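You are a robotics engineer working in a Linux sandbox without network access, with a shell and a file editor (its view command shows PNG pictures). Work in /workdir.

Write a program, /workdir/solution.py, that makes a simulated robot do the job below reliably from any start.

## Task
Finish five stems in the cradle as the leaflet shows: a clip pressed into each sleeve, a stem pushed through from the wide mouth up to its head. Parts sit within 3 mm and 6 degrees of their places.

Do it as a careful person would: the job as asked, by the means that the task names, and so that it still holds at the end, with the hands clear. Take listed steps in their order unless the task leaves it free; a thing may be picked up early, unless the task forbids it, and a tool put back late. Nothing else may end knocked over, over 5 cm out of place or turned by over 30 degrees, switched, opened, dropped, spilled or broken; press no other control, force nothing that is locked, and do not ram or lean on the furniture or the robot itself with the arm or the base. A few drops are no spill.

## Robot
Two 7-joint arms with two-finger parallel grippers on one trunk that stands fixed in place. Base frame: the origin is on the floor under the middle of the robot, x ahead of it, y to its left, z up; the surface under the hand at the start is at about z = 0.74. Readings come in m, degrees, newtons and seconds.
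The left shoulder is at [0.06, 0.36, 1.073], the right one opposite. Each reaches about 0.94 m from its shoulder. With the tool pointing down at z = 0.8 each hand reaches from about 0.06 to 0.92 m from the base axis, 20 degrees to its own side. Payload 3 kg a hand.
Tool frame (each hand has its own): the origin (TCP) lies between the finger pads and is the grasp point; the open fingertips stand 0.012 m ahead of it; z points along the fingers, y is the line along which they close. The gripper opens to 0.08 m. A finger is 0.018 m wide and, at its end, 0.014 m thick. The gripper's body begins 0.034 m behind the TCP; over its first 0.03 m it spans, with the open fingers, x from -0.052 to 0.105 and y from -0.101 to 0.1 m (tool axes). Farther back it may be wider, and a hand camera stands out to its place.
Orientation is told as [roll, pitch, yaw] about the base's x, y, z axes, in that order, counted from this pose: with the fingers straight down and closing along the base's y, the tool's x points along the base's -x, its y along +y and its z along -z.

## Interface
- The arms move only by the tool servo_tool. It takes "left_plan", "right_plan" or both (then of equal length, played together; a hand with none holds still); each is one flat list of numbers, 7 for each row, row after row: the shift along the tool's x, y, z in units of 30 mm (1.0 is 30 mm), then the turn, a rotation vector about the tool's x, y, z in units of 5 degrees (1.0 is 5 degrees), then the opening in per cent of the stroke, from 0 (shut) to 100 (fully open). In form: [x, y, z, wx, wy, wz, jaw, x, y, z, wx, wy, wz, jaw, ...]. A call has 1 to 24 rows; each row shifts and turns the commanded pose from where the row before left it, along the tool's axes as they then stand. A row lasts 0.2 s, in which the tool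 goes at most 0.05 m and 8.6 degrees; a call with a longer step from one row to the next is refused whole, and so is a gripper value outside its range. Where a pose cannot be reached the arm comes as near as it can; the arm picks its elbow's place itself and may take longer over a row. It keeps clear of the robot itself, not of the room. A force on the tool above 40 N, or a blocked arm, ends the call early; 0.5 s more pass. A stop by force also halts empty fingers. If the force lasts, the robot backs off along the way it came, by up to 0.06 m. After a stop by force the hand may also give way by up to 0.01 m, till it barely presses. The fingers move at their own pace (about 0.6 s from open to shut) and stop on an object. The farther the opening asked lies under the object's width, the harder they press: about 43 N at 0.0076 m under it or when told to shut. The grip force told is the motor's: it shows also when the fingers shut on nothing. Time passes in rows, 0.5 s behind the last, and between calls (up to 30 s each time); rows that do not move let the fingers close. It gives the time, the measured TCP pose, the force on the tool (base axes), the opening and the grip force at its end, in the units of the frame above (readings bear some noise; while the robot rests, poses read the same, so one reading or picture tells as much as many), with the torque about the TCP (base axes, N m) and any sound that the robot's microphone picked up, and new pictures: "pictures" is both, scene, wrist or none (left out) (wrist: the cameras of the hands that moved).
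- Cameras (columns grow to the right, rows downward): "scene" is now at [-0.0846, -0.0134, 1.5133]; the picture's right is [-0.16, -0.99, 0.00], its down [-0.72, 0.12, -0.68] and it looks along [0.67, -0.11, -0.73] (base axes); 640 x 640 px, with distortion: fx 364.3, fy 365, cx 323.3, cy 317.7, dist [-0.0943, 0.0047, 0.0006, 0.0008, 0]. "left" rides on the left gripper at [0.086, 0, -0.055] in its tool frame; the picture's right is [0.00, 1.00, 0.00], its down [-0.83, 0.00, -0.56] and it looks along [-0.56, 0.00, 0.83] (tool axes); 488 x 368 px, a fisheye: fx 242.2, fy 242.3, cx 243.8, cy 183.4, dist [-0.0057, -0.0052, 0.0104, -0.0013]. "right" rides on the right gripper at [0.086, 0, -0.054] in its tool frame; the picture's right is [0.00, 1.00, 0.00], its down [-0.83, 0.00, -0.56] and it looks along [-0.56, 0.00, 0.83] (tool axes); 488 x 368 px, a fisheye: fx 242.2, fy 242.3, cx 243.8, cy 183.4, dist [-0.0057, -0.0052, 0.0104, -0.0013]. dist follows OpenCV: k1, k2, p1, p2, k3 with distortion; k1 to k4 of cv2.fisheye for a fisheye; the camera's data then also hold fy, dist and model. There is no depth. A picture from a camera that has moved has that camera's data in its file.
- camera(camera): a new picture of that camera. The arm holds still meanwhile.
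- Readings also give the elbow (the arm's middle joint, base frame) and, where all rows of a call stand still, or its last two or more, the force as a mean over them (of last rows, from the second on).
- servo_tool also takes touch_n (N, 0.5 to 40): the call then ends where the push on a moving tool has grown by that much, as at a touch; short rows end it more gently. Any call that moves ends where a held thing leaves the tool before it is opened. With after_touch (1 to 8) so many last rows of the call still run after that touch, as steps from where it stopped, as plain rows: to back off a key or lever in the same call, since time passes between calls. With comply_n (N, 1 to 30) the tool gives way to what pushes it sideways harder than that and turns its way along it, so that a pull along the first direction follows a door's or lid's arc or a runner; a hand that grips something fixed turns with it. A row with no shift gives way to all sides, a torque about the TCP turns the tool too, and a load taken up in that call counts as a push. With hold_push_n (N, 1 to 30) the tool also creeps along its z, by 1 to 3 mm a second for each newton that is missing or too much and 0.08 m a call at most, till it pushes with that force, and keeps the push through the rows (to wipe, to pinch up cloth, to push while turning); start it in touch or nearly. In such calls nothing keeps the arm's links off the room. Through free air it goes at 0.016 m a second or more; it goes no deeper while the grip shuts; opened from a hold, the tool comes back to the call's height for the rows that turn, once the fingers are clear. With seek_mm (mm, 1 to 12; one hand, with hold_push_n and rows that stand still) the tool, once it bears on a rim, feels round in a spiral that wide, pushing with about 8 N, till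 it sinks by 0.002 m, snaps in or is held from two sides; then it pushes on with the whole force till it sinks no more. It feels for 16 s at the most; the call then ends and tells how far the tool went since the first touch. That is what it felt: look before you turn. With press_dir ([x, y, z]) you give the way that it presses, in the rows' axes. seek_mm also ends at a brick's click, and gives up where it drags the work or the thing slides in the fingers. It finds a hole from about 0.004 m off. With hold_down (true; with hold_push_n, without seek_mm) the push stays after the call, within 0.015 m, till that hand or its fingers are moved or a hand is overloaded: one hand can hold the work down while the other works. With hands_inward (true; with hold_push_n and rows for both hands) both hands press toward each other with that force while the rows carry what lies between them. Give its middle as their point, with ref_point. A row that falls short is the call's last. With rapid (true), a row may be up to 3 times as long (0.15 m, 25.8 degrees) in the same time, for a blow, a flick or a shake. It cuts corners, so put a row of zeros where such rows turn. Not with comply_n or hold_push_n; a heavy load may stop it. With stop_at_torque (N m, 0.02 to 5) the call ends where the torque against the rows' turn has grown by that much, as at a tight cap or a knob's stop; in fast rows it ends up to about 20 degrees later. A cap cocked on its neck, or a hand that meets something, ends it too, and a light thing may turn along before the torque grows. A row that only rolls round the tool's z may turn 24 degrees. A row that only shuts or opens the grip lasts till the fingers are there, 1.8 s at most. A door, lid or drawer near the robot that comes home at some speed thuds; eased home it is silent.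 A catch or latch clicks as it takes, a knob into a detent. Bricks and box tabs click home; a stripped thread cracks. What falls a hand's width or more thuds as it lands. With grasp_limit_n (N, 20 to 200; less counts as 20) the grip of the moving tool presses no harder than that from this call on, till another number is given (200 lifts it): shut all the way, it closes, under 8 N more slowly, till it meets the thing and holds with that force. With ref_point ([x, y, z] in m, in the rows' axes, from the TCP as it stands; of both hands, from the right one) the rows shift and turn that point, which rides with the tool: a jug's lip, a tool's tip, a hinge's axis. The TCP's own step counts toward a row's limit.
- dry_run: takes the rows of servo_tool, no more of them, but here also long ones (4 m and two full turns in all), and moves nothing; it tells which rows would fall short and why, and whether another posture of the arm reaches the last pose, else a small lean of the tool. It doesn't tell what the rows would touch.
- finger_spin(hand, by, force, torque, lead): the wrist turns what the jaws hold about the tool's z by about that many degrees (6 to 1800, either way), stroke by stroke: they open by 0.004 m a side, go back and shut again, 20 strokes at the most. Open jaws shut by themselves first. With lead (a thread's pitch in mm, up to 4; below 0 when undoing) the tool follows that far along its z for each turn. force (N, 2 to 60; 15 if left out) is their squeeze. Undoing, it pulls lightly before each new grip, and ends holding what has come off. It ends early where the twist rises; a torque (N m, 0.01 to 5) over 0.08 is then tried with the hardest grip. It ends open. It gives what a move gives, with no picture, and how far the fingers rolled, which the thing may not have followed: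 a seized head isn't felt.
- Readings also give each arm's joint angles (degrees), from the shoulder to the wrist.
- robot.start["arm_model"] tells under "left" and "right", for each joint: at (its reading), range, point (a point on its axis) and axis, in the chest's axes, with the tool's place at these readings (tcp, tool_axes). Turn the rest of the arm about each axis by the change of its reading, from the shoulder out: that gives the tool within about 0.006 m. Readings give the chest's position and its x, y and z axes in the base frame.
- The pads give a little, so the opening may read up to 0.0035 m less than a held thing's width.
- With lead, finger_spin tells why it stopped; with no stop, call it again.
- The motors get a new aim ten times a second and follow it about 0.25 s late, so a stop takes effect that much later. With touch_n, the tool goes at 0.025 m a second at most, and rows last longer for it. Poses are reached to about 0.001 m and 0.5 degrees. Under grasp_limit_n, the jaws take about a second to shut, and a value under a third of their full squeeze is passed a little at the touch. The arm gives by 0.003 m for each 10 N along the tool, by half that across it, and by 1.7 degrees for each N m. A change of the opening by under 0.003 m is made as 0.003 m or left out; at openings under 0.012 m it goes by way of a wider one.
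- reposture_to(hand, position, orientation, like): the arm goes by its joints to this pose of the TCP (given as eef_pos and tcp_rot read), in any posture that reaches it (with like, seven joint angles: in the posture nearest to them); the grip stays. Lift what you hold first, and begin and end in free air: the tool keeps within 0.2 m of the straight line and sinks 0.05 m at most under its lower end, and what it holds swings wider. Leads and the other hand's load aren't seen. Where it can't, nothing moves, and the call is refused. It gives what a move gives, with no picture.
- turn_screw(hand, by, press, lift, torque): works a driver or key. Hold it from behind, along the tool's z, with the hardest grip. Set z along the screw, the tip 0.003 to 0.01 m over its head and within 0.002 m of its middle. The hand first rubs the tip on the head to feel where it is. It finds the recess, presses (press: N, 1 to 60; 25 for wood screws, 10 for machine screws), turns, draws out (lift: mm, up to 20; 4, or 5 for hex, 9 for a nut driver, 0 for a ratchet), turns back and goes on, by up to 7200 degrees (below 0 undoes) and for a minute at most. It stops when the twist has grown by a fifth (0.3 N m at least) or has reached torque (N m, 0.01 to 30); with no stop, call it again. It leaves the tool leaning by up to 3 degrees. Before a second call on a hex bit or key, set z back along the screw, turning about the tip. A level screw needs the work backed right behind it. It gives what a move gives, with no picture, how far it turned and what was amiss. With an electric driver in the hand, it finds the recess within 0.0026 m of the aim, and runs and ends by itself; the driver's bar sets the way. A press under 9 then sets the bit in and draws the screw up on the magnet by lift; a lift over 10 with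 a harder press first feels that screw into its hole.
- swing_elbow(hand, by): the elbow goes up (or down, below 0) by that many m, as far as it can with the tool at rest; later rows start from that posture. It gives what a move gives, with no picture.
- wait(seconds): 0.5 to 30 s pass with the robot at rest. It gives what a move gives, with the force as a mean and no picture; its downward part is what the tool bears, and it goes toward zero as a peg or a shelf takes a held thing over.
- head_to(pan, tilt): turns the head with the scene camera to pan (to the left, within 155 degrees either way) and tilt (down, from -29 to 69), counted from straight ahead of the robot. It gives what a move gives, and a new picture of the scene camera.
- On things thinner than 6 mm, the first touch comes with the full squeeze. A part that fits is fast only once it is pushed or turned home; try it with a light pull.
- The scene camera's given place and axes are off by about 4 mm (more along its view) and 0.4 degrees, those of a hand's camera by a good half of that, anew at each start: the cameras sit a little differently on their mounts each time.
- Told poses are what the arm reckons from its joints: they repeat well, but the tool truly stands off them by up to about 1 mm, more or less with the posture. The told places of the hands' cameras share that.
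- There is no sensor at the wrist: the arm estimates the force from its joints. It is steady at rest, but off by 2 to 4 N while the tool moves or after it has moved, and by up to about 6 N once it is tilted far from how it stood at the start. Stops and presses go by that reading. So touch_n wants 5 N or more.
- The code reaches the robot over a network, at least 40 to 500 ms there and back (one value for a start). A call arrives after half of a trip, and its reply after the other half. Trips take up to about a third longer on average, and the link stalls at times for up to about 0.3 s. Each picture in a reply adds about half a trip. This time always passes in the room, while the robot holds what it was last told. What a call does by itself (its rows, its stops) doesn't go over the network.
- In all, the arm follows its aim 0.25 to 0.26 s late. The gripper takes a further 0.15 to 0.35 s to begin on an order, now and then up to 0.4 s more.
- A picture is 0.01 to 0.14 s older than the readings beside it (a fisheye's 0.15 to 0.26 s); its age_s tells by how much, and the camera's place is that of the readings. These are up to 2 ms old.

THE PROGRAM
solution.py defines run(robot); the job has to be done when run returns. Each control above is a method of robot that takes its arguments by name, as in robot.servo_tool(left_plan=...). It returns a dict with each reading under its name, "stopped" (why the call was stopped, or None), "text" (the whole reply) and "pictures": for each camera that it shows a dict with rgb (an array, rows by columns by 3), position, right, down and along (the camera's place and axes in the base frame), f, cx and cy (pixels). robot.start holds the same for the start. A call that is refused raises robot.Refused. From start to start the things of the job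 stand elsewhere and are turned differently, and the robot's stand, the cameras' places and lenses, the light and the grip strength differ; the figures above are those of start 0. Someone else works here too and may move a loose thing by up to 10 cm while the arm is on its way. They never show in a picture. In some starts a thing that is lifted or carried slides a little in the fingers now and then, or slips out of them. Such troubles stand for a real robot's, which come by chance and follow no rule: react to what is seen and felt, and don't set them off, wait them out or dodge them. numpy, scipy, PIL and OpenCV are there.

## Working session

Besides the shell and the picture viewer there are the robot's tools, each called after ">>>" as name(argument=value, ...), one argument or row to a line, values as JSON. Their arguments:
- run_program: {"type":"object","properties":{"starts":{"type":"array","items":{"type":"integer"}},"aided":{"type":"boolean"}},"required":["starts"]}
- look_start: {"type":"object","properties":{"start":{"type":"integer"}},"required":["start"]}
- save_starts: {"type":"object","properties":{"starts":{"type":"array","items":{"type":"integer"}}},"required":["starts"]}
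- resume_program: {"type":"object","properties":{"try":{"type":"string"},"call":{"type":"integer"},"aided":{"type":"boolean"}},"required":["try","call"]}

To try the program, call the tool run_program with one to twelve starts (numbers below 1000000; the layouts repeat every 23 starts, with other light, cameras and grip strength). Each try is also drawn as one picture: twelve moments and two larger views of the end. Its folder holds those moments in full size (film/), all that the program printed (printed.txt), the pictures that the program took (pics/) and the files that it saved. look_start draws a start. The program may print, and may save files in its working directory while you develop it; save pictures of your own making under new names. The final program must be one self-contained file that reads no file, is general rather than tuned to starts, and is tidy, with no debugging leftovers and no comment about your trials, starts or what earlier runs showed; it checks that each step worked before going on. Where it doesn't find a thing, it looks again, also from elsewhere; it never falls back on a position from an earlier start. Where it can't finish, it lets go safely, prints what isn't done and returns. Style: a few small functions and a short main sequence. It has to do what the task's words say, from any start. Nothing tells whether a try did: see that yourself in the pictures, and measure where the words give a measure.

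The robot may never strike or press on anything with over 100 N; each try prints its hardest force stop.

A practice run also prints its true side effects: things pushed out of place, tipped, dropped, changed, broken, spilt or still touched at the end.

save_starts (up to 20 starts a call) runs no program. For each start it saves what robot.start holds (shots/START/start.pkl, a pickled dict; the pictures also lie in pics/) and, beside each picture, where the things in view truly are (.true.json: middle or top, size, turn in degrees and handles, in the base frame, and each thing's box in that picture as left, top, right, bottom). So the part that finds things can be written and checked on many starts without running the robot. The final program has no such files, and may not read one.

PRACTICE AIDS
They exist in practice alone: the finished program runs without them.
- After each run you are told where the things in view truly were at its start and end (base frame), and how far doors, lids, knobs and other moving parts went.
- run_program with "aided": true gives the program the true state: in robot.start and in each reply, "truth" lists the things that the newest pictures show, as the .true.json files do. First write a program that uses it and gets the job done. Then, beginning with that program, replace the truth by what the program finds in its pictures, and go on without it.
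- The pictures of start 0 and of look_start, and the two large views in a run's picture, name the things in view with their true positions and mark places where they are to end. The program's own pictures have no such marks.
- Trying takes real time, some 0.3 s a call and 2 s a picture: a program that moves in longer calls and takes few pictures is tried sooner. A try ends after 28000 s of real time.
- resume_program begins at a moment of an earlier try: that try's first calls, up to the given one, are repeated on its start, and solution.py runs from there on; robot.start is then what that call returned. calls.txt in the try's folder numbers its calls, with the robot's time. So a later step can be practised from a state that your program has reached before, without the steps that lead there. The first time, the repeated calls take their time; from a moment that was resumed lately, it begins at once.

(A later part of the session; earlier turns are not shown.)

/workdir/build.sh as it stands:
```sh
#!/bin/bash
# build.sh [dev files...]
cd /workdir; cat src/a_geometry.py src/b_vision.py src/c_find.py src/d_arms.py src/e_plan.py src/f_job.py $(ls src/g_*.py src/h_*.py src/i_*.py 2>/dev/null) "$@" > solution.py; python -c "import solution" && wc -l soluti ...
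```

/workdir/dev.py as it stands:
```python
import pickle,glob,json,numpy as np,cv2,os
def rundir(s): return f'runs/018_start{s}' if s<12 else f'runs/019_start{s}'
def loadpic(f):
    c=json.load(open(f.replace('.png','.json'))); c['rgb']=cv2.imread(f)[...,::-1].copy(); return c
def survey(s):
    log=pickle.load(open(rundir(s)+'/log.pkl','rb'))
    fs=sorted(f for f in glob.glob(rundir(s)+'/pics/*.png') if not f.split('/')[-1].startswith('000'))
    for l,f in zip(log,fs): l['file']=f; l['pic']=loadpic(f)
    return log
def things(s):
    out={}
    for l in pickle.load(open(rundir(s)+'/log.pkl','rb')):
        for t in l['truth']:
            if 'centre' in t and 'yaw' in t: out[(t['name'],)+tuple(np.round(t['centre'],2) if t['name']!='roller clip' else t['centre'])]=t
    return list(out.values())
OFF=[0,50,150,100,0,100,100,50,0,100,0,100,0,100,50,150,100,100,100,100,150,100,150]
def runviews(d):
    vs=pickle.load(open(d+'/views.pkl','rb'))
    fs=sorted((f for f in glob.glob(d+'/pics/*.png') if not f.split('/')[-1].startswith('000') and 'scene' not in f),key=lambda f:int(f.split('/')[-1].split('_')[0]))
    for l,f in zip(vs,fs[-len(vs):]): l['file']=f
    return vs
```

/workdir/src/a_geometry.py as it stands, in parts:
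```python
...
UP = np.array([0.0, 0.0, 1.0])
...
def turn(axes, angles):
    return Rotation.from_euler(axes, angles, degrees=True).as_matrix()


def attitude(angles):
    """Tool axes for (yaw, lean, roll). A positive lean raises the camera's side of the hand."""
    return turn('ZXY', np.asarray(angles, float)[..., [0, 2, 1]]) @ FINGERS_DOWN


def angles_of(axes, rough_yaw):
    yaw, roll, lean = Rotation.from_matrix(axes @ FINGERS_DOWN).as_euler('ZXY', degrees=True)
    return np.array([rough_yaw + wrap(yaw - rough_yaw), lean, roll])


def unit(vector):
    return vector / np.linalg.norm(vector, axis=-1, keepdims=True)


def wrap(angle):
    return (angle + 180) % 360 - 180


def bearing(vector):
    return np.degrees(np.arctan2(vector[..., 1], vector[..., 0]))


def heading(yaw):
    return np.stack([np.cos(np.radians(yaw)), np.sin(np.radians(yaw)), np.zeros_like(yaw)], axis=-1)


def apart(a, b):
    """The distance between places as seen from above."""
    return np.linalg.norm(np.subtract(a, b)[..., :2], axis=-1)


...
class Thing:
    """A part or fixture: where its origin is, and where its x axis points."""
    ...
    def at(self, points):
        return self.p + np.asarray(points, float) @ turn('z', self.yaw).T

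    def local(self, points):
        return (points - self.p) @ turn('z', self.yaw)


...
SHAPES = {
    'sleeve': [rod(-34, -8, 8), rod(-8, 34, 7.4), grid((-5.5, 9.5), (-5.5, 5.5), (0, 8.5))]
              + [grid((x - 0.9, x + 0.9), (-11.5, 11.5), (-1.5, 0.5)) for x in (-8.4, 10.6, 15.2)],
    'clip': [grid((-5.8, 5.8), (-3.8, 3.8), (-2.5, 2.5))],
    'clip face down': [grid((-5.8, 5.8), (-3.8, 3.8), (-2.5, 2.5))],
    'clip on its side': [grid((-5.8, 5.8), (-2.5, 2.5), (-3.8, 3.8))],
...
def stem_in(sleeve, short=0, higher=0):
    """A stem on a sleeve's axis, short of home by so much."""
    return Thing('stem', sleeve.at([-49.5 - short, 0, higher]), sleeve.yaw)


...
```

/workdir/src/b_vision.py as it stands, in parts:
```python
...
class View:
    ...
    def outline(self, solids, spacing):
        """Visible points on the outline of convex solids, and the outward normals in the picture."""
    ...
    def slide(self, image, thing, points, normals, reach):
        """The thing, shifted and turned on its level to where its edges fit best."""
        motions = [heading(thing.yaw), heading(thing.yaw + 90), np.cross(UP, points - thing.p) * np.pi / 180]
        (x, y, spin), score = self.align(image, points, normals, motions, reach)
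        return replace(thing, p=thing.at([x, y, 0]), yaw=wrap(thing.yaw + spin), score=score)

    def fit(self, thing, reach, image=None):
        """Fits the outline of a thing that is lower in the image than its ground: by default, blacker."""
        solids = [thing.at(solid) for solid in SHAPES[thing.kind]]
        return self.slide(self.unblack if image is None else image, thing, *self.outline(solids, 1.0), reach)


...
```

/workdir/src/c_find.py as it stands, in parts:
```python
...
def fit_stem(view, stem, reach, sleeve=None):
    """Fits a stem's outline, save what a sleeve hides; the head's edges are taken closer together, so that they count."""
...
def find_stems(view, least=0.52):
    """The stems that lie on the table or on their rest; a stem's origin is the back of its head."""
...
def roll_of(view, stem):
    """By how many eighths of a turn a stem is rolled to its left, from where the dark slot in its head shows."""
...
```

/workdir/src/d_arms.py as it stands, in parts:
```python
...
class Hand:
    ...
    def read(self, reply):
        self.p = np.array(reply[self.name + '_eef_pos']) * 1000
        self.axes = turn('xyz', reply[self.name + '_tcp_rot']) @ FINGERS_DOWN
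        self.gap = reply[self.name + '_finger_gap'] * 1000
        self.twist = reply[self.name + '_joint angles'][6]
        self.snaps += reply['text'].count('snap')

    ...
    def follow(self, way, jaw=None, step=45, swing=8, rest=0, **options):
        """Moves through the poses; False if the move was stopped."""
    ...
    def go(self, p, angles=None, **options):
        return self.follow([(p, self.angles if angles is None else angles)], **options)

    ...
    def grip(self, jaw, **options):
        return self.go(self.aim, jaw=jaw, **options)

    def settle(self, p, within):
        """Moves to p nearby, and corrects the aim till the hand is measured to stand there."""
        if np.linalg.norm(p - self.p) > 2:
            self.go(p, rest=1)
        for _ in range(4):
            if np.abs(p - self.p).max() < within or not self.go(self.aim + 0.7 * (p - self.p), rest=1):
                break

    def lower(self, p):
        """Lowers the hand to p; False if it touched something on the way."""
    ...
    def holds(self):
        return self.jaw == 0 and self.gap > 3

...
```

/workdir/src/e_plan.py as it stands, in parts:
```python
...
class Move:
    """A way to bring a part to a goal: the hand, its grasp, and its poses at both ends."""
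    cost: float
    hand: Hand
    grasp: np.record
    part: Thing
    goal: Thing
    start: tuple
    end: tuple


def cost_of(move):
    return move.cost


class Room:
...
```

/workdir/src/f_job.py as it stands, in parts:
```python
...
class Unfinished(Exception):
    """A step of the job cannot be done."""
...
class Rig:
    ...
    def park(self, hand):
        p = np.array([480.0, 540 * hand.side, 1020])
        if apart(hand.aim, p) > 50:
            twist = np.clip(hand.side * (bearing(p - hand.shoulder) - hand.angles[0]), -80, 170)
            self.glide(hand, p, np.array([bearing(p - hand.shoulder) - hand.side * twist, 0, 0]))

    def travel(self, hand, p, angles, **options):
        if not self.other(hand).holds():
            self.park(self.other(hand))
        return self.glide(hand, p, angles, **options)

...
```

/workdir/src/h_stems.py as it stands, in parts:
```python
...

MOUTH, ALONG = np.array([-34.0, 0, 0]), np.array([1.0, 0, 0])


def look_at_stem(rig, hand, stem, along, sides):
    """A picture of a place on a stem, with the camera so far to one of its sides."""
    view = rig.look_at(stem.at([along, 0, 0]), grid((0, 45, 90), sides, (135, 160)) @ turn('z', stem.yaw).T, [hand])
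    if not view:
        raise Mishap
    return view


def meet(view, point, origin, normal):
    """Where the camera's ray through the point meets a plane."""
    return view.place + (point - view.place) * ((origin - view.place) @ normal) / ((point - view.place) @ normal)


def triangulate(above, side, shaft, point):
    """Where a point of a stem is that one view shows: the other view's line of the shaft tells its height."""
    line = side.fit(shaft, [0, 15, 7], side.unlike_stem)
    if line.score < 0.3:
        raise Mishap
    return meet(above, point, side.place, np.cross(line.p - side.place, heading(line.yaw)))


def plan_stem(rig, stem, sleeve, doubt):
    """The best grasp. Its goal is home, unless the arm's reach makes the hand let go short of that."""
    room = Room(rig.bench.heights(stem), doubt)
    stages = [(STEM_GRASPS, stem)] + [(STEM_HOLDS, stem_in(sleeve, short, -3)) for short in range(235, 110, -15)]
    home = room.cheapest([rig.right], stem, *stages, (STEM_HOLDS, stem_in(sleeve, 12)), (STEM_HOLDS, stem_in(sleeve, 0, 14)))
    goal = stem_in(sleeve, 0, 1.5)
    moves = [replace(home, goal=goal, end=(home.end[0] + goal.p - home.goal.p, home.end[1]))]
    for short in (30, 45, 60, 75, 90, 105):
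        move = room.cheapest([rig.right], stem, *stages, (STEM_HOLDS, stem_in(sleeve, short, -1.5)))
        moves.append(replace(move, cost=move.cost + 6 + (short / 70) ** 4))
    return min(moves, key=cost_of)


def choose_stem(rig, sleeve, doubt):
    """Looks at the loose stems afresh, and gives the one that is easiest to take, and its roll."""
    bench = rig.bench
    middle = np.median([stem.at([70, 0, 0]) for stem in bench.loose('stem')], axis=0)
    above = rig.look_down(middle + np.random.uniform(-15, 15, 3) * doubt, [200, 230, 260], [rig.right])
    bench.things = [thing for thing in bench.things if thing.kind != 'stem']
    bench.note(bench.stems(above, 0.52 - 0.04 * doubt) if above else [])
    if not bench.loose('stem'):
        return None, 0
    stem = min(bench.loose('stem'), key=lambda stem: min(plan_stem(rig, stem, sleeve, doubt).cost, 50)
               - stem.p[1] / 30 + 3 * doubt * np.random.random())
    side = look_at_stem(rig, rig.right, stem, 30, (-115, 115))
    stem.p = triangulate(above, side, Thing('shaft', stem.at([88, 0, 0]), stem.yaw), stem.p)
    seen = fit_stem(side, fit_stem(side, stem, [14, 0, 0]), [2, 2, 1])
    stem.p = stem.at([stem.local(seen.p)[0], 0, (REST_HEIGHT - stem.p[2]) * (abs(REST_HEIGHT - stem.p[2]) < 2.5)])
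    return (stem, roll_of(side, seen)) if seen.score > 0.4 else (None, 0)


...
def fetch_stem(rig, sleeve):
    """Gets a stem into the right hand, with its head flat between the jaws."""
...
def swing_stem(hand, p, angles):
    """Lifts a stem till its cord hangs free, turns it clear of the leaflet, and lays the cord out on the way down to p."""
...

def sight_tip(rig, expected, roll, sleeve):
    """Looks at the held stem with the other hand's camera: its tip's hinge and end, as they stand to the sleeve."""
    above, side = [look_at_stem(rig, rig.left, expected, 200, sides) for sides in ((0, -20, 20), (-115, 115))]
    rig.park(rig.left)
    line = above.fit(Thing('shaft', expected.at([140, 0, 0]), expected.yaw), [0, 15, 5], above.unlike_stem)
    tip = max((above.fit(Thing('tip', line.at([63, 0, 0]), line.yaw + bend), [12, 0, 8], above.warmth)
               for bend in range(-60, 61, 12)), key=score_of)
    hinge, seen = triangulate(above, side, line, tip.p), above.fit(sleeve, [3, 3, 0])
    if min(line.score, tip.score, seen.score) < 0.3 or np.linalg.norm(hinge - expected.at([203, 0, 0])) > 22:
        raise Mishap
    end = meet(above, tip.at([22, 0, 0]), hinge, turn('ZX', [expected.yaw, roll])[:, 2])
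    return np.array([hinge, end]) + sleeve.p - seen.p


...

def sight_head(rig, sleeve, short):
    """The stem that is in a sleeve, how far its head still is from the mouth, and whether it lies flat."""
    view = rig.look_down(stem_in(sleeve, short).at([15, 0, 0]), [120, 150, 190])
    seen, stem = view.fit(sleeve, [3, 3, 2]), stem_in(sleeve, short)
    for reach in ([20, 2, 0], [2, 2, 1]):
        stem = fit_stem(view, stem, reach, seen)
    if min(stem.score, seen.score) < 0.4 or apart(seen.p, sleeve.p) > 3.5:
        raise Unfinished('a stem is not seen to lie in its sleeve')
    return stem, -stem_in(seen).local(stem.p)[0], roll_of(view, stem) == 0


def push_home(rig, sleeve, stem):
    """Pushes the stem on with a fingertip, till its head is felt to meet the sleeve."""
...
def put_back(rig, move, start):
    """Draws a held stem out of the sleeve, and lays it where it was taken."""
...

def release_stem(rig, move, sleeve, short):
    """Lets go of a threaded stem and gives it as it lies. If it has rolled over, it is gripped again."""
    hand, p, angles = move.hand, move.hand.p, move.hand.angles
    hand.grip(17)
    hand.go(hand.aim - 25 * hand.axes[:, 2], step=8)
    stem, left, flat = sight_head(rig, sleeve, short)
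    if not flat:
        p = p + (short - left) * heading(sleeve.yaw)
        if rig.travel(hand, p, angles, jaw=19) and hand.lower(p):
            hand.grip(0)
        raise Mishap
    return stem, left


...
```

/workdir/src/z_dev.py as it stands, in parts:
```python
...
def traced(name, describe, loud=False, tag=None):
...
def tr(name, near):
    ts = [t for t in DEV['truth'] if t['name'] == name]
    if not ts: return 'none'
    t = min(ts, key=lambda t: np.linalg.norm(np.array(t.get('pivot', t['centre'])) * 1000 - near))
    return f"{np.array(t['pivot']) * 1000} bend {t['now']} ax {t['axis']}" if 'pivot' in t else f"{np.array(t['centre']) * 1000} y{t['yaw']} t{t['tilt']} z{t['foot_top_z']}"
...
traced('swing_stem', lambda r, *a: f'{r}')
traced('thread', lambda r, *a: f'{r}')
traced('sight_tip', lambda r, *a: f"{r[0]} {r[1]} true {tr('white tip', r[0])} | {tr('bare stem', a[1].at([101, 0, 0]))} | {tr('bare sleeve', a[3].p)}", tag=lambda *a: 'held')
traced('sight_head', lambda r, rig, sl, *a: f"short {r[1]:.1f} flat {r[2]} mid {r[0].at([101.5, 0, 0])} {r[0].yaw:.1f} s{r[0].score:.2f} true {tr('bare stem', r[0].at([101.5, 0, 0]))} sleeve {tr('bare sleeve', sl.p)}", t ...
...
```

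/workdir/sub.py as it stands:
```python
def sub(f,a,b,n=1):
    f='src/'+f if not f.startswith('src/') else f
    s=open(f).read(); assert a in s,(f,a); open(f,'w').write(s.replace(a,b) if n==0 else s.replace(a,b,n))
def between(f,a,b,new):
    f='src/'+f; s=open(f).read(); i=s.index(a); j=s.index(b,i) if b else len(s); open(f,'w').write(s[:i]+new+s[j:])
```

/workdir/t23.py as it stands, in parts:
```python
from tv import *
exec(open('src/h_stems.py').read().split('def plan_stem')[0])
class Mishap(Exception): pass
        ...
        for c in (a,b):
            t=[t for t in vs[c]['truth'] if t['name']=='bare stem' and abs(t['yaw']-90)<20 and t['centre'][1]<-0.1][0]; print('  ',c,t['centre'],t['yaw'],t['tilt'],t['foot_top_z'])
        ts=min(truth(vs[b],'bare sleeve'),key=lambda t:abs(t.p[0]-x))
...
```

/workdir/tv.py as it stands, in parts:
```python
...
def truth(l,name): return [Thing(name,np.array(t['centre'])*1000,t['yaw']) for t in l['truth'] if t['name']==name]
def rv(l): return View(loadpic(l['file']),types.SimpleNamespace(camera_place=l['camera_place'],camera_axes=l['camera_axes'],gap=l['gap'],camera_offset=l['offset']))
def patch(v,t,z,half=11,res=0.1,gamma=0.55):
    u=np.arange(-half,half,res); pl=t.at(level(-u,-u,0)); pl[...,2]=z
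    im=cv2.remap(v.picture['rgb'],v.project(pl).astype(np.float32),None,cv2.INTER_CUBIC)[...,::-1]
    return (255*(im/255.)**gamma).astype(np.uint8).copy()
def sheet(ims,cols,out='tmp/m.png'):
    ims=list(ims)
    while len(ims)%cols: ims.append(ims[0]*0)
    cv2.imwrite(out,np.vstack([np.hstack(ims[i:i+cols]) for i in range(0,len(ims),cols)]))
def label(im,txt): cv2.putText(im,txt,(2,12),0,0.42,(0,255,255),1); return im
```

```bash
cd /workdir && cat > t24.py <<'E'
from tv import *
exec(open('src/h_stems.py').read().split('def plan_stem')[0])
class Mishap(Exception): pass
vs={l['call']:l for l in runviews('runs/035_start14')}
for a,b in ((471,474),(518,522),(525,529),(532,536),(539,543),(593,597),(632,636)):
    above,side=rv(vs[a]),rv(vs[b])
    for stem in sorted(find_stems(above),key=lambda s:-s.p[1]):
        if stem.p[1]>-100: continue
        t=min(truth(vs[a],'bare stem'),key=lambda t:apart(t.p,stem.at([101.5,0,0])))
        try: p=triangulate(above, side, Thing('shaft', stem.at([88, 0, 0]), stem.yaw), stem.p)
        except Mishap: print('  mishap'); continue
        s2=replace(stem,p=p); seen=fit_stem(side, fit_stem(side, s2, [14, 0, 0]), [2, 2, 1]); lp=s2.local(side.place)
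        print(a,'err',stem.at([101.5,0,0])-t.p,'s%.2f'%stem.score,'tri z %.1f'%p[2],'seen',seen.at([101.5,0,0])-t.p,'s%.2f'%seen.score,'v%.0f'%np.degrees(np.arctan2(lp[1],lp[2])),roll_of(side,seen))
    print()
v=rv(vs[666]); 
for x in (860,815,770,725,680):
    sl=Thing('sleeve',np.array([x,-17,775.5]),90)
    out=[]
    for r in (-90,-45,0,45,90,180):
        solids=[sl.at(s@turn('x',r).T) for s in SHAPES['sleeve']]
        f=v.slide(v.unblack,sl,*v.outline(solids,1.0),[3,3,2]); out.append('%d: %.2f %s'%(r,f.score,(f.p-sl.p)[:2]))
    print(x,' | '.join(out))
E
python t24.py
```

```text
471 err [0.7 1.4 0. ] s0.54 tri z 754.3 seen [ 0.9  1.7 -0.7] s0.43 v-40 0
471 err [0.6 0.7 0. ] s0.65 tri z 754.5 seen [ 0.8  0.8 -0.5] s0.55 v-31 0
471 err [-0.3  1.   0. ] s0.69 tri z 754.3 seen [ 0.7  1.  -0.7] s0.56 v-19 0
471 err [0.7 1.3 0. ] s0.69 tri z 753.9 seen [ 1.   1.  -1.1] s0.60 v-5 0

518 err [-1.1 -0.2  0. ] s0.54 tri z 755.1 seen [-0.9  0.1  0.1] s0.40 v-41 0
518 err [-1.5 -0.1  0. ] s0.61 tri z 755.0 seen [-0.8  0.4  0. ] s0.51 v-31 0
518 err [-2.1  0.1  0. ] s0.66 tri z 756.4 seen [-0.5  0.1  1.4] s0.58 v-19 0
518 err [-0.9  0.4  0. ] s0.70 tri z 757.9 seen [0.4 0.7 2.9] s0.60 v-5 0
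518 err [-0.7 -0.2  0. ] s0.68 tri z 758.0 seen [0.3 0.7 3. ] s0.57 v10 0

525 err [-1.2 -0.3  0. ] s0.54 tri z 755.3 seen [-0.7 -0.4  0.3] s0.36 v-41 1
525 err [-1.2 -0.1  0. ] s0.63 tri z 754.6 seen [-0.7  0.2 -0.4] s0.47 v-31 0
525 err [-2.3  0.2  0. ] s0.68 tri z 755.1 seen [-0.7  0.2  0.1] s0.57 v-19 0
525 err [-0.4  0.4  0. ] s0.70 tri z 756.1 seen [0.  0.4 1.1] s0.60 v-5 0
525 err [-1.  -0.3  0. ] s0.68 tri z 756.2 seen [ 0.2 -0.1  1.2] s0.59 v9 0

532 err [-1.   0.1  0. ] s0.52 tri z 755.3 seen [-0.7  0.2  0.3] s0.39 v-41 0
532 err [-1.4  0.2  0. ] s0.58 tri z 755.0 seen [-0.9  0.5 -0. ] s0.53 v-31 0
532 err [-2.1  0.5  0. ] s0.68 tri z 755.4 seen [-0.8  0.4  0.4] s0.59 v-19 0
532 err [-0.7  0.6  0. ] s0.71 tri z 756.0 seen [-0.1  0.7  1. ] s0.64 v-5 0
532 err [-1. -0.  0.] s0.65 tri z 755.3 seen [0.  0.  0.3] s0.60 v9 0

539 err [-0.7  0.1  0. ] s0.58 tri z 755.0 seen [-0.8  0.4  0. ] s0.36 v-48 0
539 err [-1.3  0.3  0. ] s0.66 tri z 754.5 seen [-1.   0.8 -0.5] s0.48 v-41 0
539 err [-0.8  0.5  0. ] s0.70 tri z 754.7 seen [-1.1  0.7 -0.3] s0.51 v-31 0
539 err [-0.2  0.6  0. ] s0.70 tri z 755.3 seen [-0.1  0.7  0.3] s0.57 v-19 0
539 err [-0.8  0.   0. ] s0.65 tri z 755.6 seen [-0.3  0.   0.6] s0.61 v-6 0

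593 err [-0.6  0.9  0. ] s0.63 tri z 755.8 seen [0.9 1.1 0.8] s0.63 v41 0
593 err [0.5 1.2 0. ] s0.70 tri z 756.2 seen [1.5 1.5 1.2] s0.65 v48 0
593 err [0.3 0.6 0. ] s0.66 tri z 755.7 seen [1.2 0.5 0.7] s0.55 v54 0

632 err [1.1 1.  0. ] s0.67 tri z 755.2 seen [1.3 0.5 0.2] s0.63 v41 0
632 err [0.9 0.3 0. ] s0.64 tri z 755.2 seen [ 1.1 -0.2  0.2] s0.54 v48 0

860 -90: 0.61 [0.7 1. ] | -45: 0.52 [0.9 1.8] | 0: 0.71 [0.8 1.5] | 45: 0.76 [0.9 1.6] | 90: 0.70 [0.8 1.2] | 180: 0.61 [0.9 1.4]
815 -90: 0.53 [0.7 1.5] | -45: 0.43 [0.7 1.4] | 0: 0.53 [1.  1.5] | 45: 0.55 [0.9 1.6] | 90: 0.55 [0.8 1.5] | 180: 0.54 [1.2 1.4]
770 -90: 0.55 [-1.5  1.3] | -45: 0.60 [-1.5  1.2] | 0: 0.40 [-1.4  1.3] | 45: 0.43 [-1.3  1. ] | 90: 0.47 [-1.4  1.2] | 180: 0.41 [-1.4  1.4]
725 -90: 0.49 [0.  0.3] | -45: 0.48 [0.  0.5] | 0: 0.53 [0.  0.3] | 45: 0.43 [ 0.2 -0.7] | 90: 0.49 [ 0.  -0.5] | 180: 0.57 [-0.1  0.1]
680 -90: 0.69 [-0.6 -0.2] | -45: 0.69 [-0.6 -0.2] | 0: 0.63 [-0.5 -0.2] | 45: 0.57 [-0.5 -0.2] | 90: 0.65 [-0.3 -0.3] | 180: 0.58 [-0.2 -0.3]
```

```bash
cd /workdir && cat > t25.py <<'E'
from tv import *
vs={l['call']:l for l in runviews('runs/035_start14')}
ims=[]
for c,xs in ((666,(815,770,725)),(629,(860,815,770)),(670,(815,770,725))):
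    v=rv(vs[c])
    for x in xs: ims.append(label(patch(v,Thing('s',np.array([x,-17,775.5]),90),778,half=40,res=0.2,gamma=0.45),f'{c} {x}'))
sheet(ims,3)
E
python t25.py
```

```text
(no output)
```

View /workdir/tmp/m.png

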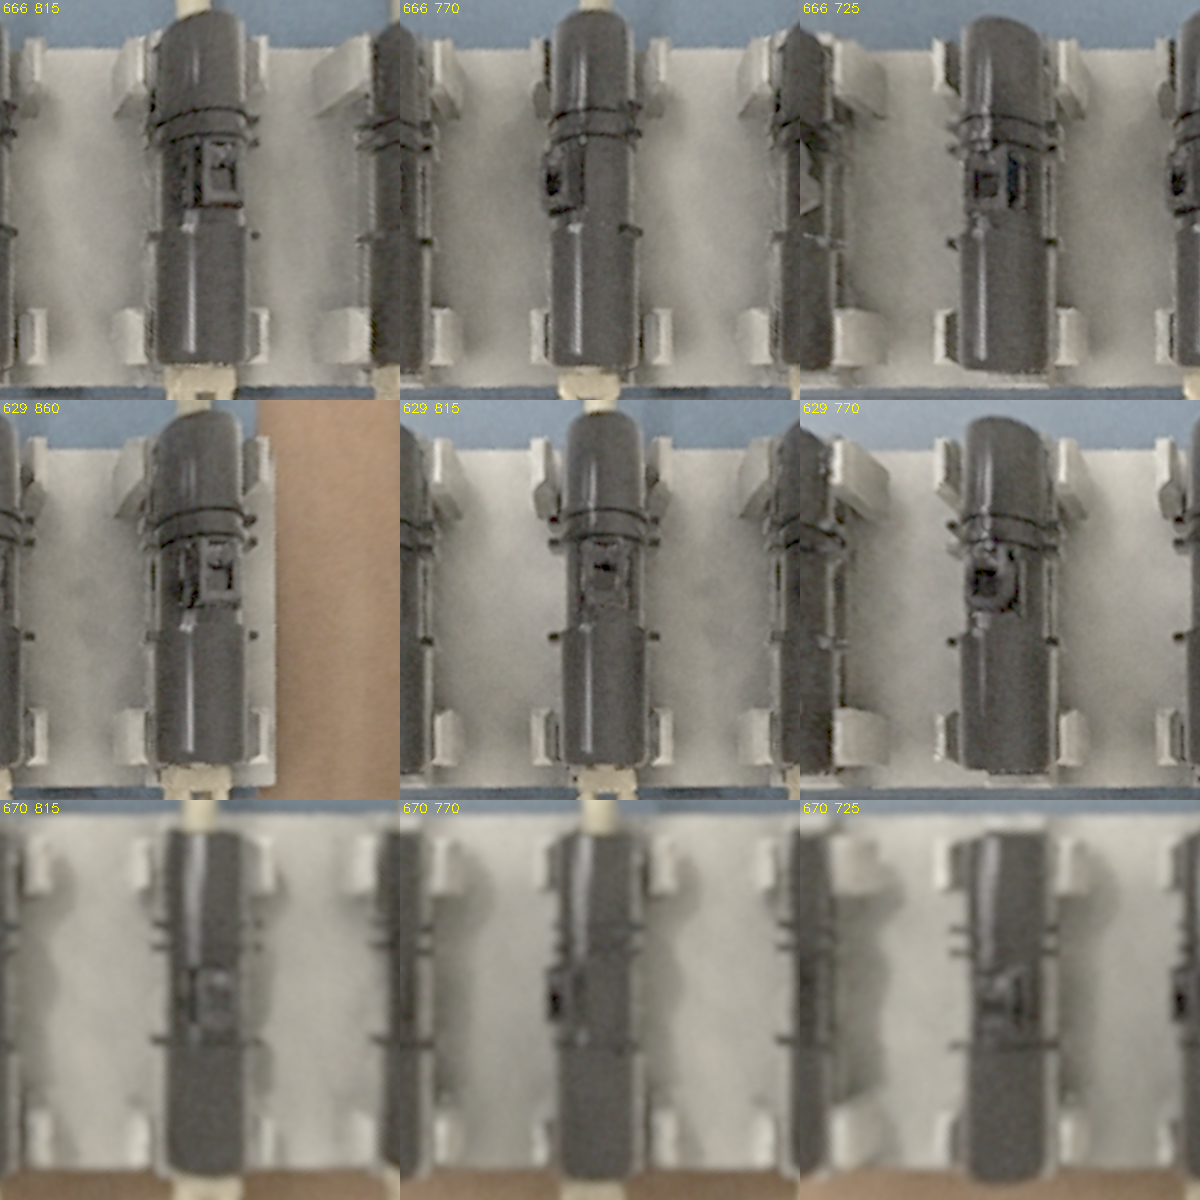

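```bash
cd /workdir && python - <<'E'
from sub import *
sub('h_stems.py','''    goal = stem_in(sleeve, 0, 1.5)
    moves = [replace(home, goal=goal, end=(home.end[0] + goal.p - home.goal.p, home.end[1]))]
''','''    goal = stem_in(sleeve, 0, -0.5 - home.end[1][2] / 14)
    moves = [replace(home, goal=goal, end=(home.end[0] + goal.p - home.goal.p, home.end[1]))]
''')
sub('h_stems.py','''    return (stem, roll_of(side, seen)) if seen.score > 0.4 else (None, 0)
''','''    return (stem, roll_of(above, stem) and roll_of(side, seen)) if seen.score > 0.3 else (None, 0)
''')
between('h_stems.py','def sight_tip','def sight_head','''def sight_tip(rig, roll, sleeve):
    """Looks at the stem that is held ready with the other hand's camera: its tip's hinge and end, as they stand to the sleeve."""
    expected = stem_in(sleeve, READY)
    above, side = views = [look_at_stem(rig, rig.left, expected, 200, sides) for sides in ((0, -20, 20), (-115, 115))]
    rig.park(rig.left)
    landmarks = [view.fit(sleeve, [3, 3, 0]) for view in views]
    for view, seen in zip(views, landmarks):
        view.place = view.place + sleeve.p - seen.p
    line = above.fit(Thing('shaft', expected.at([140, 0, 0]), expected.yaw), [0, 15, 5], above.unlike_stem)
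    tip = max((above.fit(Thing('tip', line.at([63, 0, 0]), line.yaw + bend), [12, 0, 8], above.warmth)
               for bend in range(-72, 73, 12)), key=score_of)
    hinge = triangulate(above, side, line, tip.p)
    if min(map(score_of, [line, tip] + landmarks)) < 0.3 or np.linalg.norm(hinge - expected.at([203, 0, 0])) > 22:
        raise Mishap
    return hinge, meet(above, tip.at([22, 0, 0]), hinge, turn('ZX', [expected.yaw, roll])[:, 2])


def enter(rig, move, sleeve):
    """Lines the held stem up with the sleeve, and leads its hinged tip into the mouth; False if it catches."""
    hand = move.hand
    hinge, end = sight_tip(rig, move.end[1][2], sleeve)
    straighten = Rotation.align_vectors([heading(sleeve.yaw)], [hinge - move.held().p])[0].as_matrix()
    angles = angles_of(straighten @ attitude(hand.angles), hand.angles[0])
    bent = unit(straighten @ (end - hinge)) @ turn('z', sleeve.yaw)
    way = straighten @ (hand.p - hinge) + sleeve.at(MOUTH - [30 * bent, 18 * bent, 16 * unit(bent + ALONG), 11 * ALONG, -25 * ALONG])
    hand.go(way[0], angles, step=5)
    hand.settle(way[0], 0.6)
    return hand.follow([(p + hand.aim - hand.p, angles) for p in way[1:]], step=3, touch_n=7)


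def thread(rig, move, sleeve, start):
    """Pushes the held stem through to its goal. It rides a little low, lest it lift the sleeve off its seat."""
    hand, forward = move.hand, heading(sleeve.yaw)
    for _ in range(3):
        if enter(rig, move, sleeve):
            near = move.goal.p - 12 * forward + hand.p - move.held().p
            if hand.go(near + hand.aim - hand.p - 0.5 * UP, touch_n=7):
                hand.settle(near, 0.6)
                hand.go(hand.aim + 16 * forward, touch_n=7)
                return
        if not hand.go(start, step=8, rest=1) or not hand.holds():
            break
    raise Mishap


''')
sub('h_stems.py',"MOUTH, ALONG = np.array([-34.0, 0, 0]), np.array([1.0, 0, 0])\n","MOUTH, ALONG = np.array([-34.0, 0, 0]), np.array([1.0, 0, 0])\nREADY = 228\n")
between('h_stems.py','def release_stem',None,'''def release_stem(rig, move, sleeve):
    """Lets go of a threaded stem; gives it as it lies and how short it is. If it has rolled over, it is gripped again."""
    hand, p, angles, held = move.hand, move.hand.p, move.hand.angles, move.held()
    hand.grip(17)
    hand.go(hand.aim - 25 * hand.axes[:, 2], step=8)
    stem, short, flat = sight_head(rig, sleeve, -stem_in(sleeve).local(held.p)[0])
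    if not flat:
        p = p + held.local(stem.p)[0] * heading(sleeve.yaw)
        if rig.travel(hand, p, angles, jaw=19) and hand.lower(p):
            hand.grip(0)
        raise Mishap
    return stem, short


def insert_stem(rig, stations):
    """Pushes a stem through the sleeve of the first of these stations, till its head is seen to be home."""
    sleeve = stations[0].sleeve
    move = fetch_stem(rig, sleeve)
    start = move.end[0] + stem_in(sleeve, READY).p - move.goal.p
    try:
        if not swing_stem(move.hand, start, move.end[1]):
            raise Mishap
        thread(rig, move, sleeve, start)
        stem, short = release_stem(rig, move, sleeve)
    except Mishap:
        put_back(rig, move, start)
        raise
    for _ in range(3):
        if short > 1.8:
            push_home(rig, sleeve, stem)
            stem, short, _ = sight_head(rig, sleeve, 0)
    if short > 2.5:
        raise Unfinished('a stem does not go home')
    stations[0].stem = True
''')
sub('e_plan.py','''    end: tuple

''','''    end: tuple

    def held(self):
        """The part, if it sits in the jaws as planned."""
        return replace(self.goal, p=self.hand.p + self.hand.axes @ attitude(self.end[1]).T @ (self.goal.p - self.end[0]))

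''')
sub('z_dev.py','''{tr('bare stem', a[1].at([101, 0, 0]))} | {tr('bare sleeve', a[3].p)}"''','''{tr('bare stem', r[0] - [0, 101, 0])} | {tr('bare sleeve', a[2].p)} bend {wrap(bearing(r[1] - r[0]) - 90):.0f}"''')
sub('z_dev.py',"traced('thread', lambda r, *a: f'{r}')","traced('thread', lambda r, rig, m, sl, *a: f'held {stem_in(sl).local(m.held().p)}')\ntraced('enter', lambda r, *a: f'{r}')")
E
./build.sh src/z_dev.py tmp/cp.py
```

```text
1497 solution.py
```

>>> resume_program(
  try="030_start14",
  call=467,
  aided=true,
)

```text
start 14: the program crashed; ended at 1674 s after 491 calls; force stops 0; side effects: none; picture: runs/036_start14/film.png
truly, at the start (base frame, m): bare sleeve middle [0.636, 0.308, 0.748], turned -83.0 degrees; bare stem middle [0.797, -0.199, 0.755], turned -2.0 degrees; bare sleeve middle [0.802, 0.303, 0.748], turned -13.0 degrees; bare stem middle [0.794, -0.234, 0.755], turned -4.0 degrees; bare sleeve middle [0.776, 0.23, 0.748], turned -167.0 degrees; bare stem middle [0.791, -0.27, 0.755], turned -5.0 degrees; bare sleeve middle [0.562, 0.282, 0.748], turned 43.0 degrees; bare stem middle [0.787, -0.306, 0.755], turned -6.0 degrees; bare sleeve middle [0.874, 0.226, 0.748], turned -143.0 degrees; bare stem middle [0.784, -0.341, 0.755], turned -8.0 degrees; tied white cord middle [0.633, -0.199, 0.745]; tied white cord middle [0.629, -0.231, 0.745]; tied white cord middle [0.625, -0.266, 0.745]; tied white cord middle [0.621, -0.301, 0.744]; tied white cord middle [0.617, -0.333, 0.744]; clip bar middle [0.597, 0.033, 0.746], turned -90.0 degrees
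truly, at the end (base frame, m): bare sleeve middle [0.725, -0.016, 0.776], turned 91.0 degrees; bare stem middle [0.86, 0.035, 0.774], turned 90.0 degrees; bare sleeve middle [0.77, -0.016, 0.776], turned 90.0 degrees; bare stem middle [0.815, 0.035, 0.774], turned 90.0 degrees; bare sleeve middle [0.676, 0.127, 0.779], turned 90.0 degrees; bare stem middle [0.77, 0.035, 0.774], turned 90.0 degrees; bare sleeve middle [0.815, -0.016, 0.776], turned 90.0 degrees; bare stem middle [0.724, 0.035, 0.774], turned 91.0 degrees; bare sleeve middle [0.86, -0.016, 0.776], turned 90.0 degrees; bare stem middle [0.677, 0.039, 0.777], turned 91.0 degrees; roller clip middle [0.676, 0.129, 0.788], turned 91.0 degrees; roller clip middle [0.725, -0.014, 0.784], turned 91.0 degrees; roller clip middle [0.86, -0.014, 0.784], turned 91.0 degrees; roller clip middle [0.77, -0.014, 0.784], turned 90.0 degrees; roller clip middle [0.815, -0.014, 0.784], turned 92.0 degrees; flat brown box right lid wing middle [0.615, 0.55, 0.741], turned to 0.0 degrees (shut 90.0, open 0.0)
truly, parts that move: flat brown box right lid wing turns from 90 (shut) to 0 (open) degrees: 0 at the start, 0 to 0 on the way, 0 at the end; white tip turns from 0 (shut) to 90 (open) degrees: 8 at the start, -46.2 to 8 on the way, 5.5 at the end; flat brown box lid flap turns from 90 (shut) to 0 (open) degrees: 0 at the start, 0 to 0 on the way, 0 at the end
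[584] ## MISHAP in sight_tip
[584] ## MISHAP in enter
[584] ## MISHAP in thread
[595] ## MISHAP in insert_stem
[795] ## MISHAP in sight_tip
[795] ## MISHAP in enter
[795] ## MISHAP in thread
[806] ## MISHAP in insert_stem
[840] ## MISHAP in sight_tip
[840] ## MISHAP in enter
[840] ## MISHAP in thread
[851] ## MISHAP in insert_stem
[882] ## MISHAP in sight_tip
[882] ## MISHAP in enter
[882] ## MISHAP in thread
[891] ## MISHAP in insert_stem
[958] ## real 819
Traceback (most recent call last):
  File "solution.py", line 1483, in run
    try: _run(Proxy(robot))
         ~~~~^^^^^^^^^^^^^^
  File "solution.py", line 1361, in run
    assemble(rig)
    ~~~~~~~~^^^^^
  File "solution.py", line 1347, in assemble
    STEPS[kind](rig, todo[kind])
    ~~~~~~~~~~~^^^^^^^^^^^^^^^^^
  File "solution.py", line 1418, in g
    try: r = f(*a, **k)
             ~^^^^^^^^^
  File "solution.py", line 1318, in insert_stem
    stem, short = release_stem(rig, move, sleeve)
                  ~~~~~~~~~~~~^^^^^^^^^^^^^^^^^^^
  File "solution.py", line 1300, in release_stem
    stem, short, flat = sight_head(rig, sleeve, -stem_in(sleeve).local(held.p)[0])
                        ~~~~~~~~~~^^^^^^^^^^^^^^^^^^^^^^^^^^^^^^^^^^^^^^^^^^^^^^^^
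  File "solution.py", line 1418, in g
    try: r = f(*a, **k)
             ~^^^^^^^^^
  File "solution.py", line 1266, in sight_head
    seen, stem = view.fit(sleeve, [3, 3, 2]), stem_in(sleeve, short)
                 ^^^^^^^^
AttributeError: 'NoneType' object has no attribute 'fit'
```

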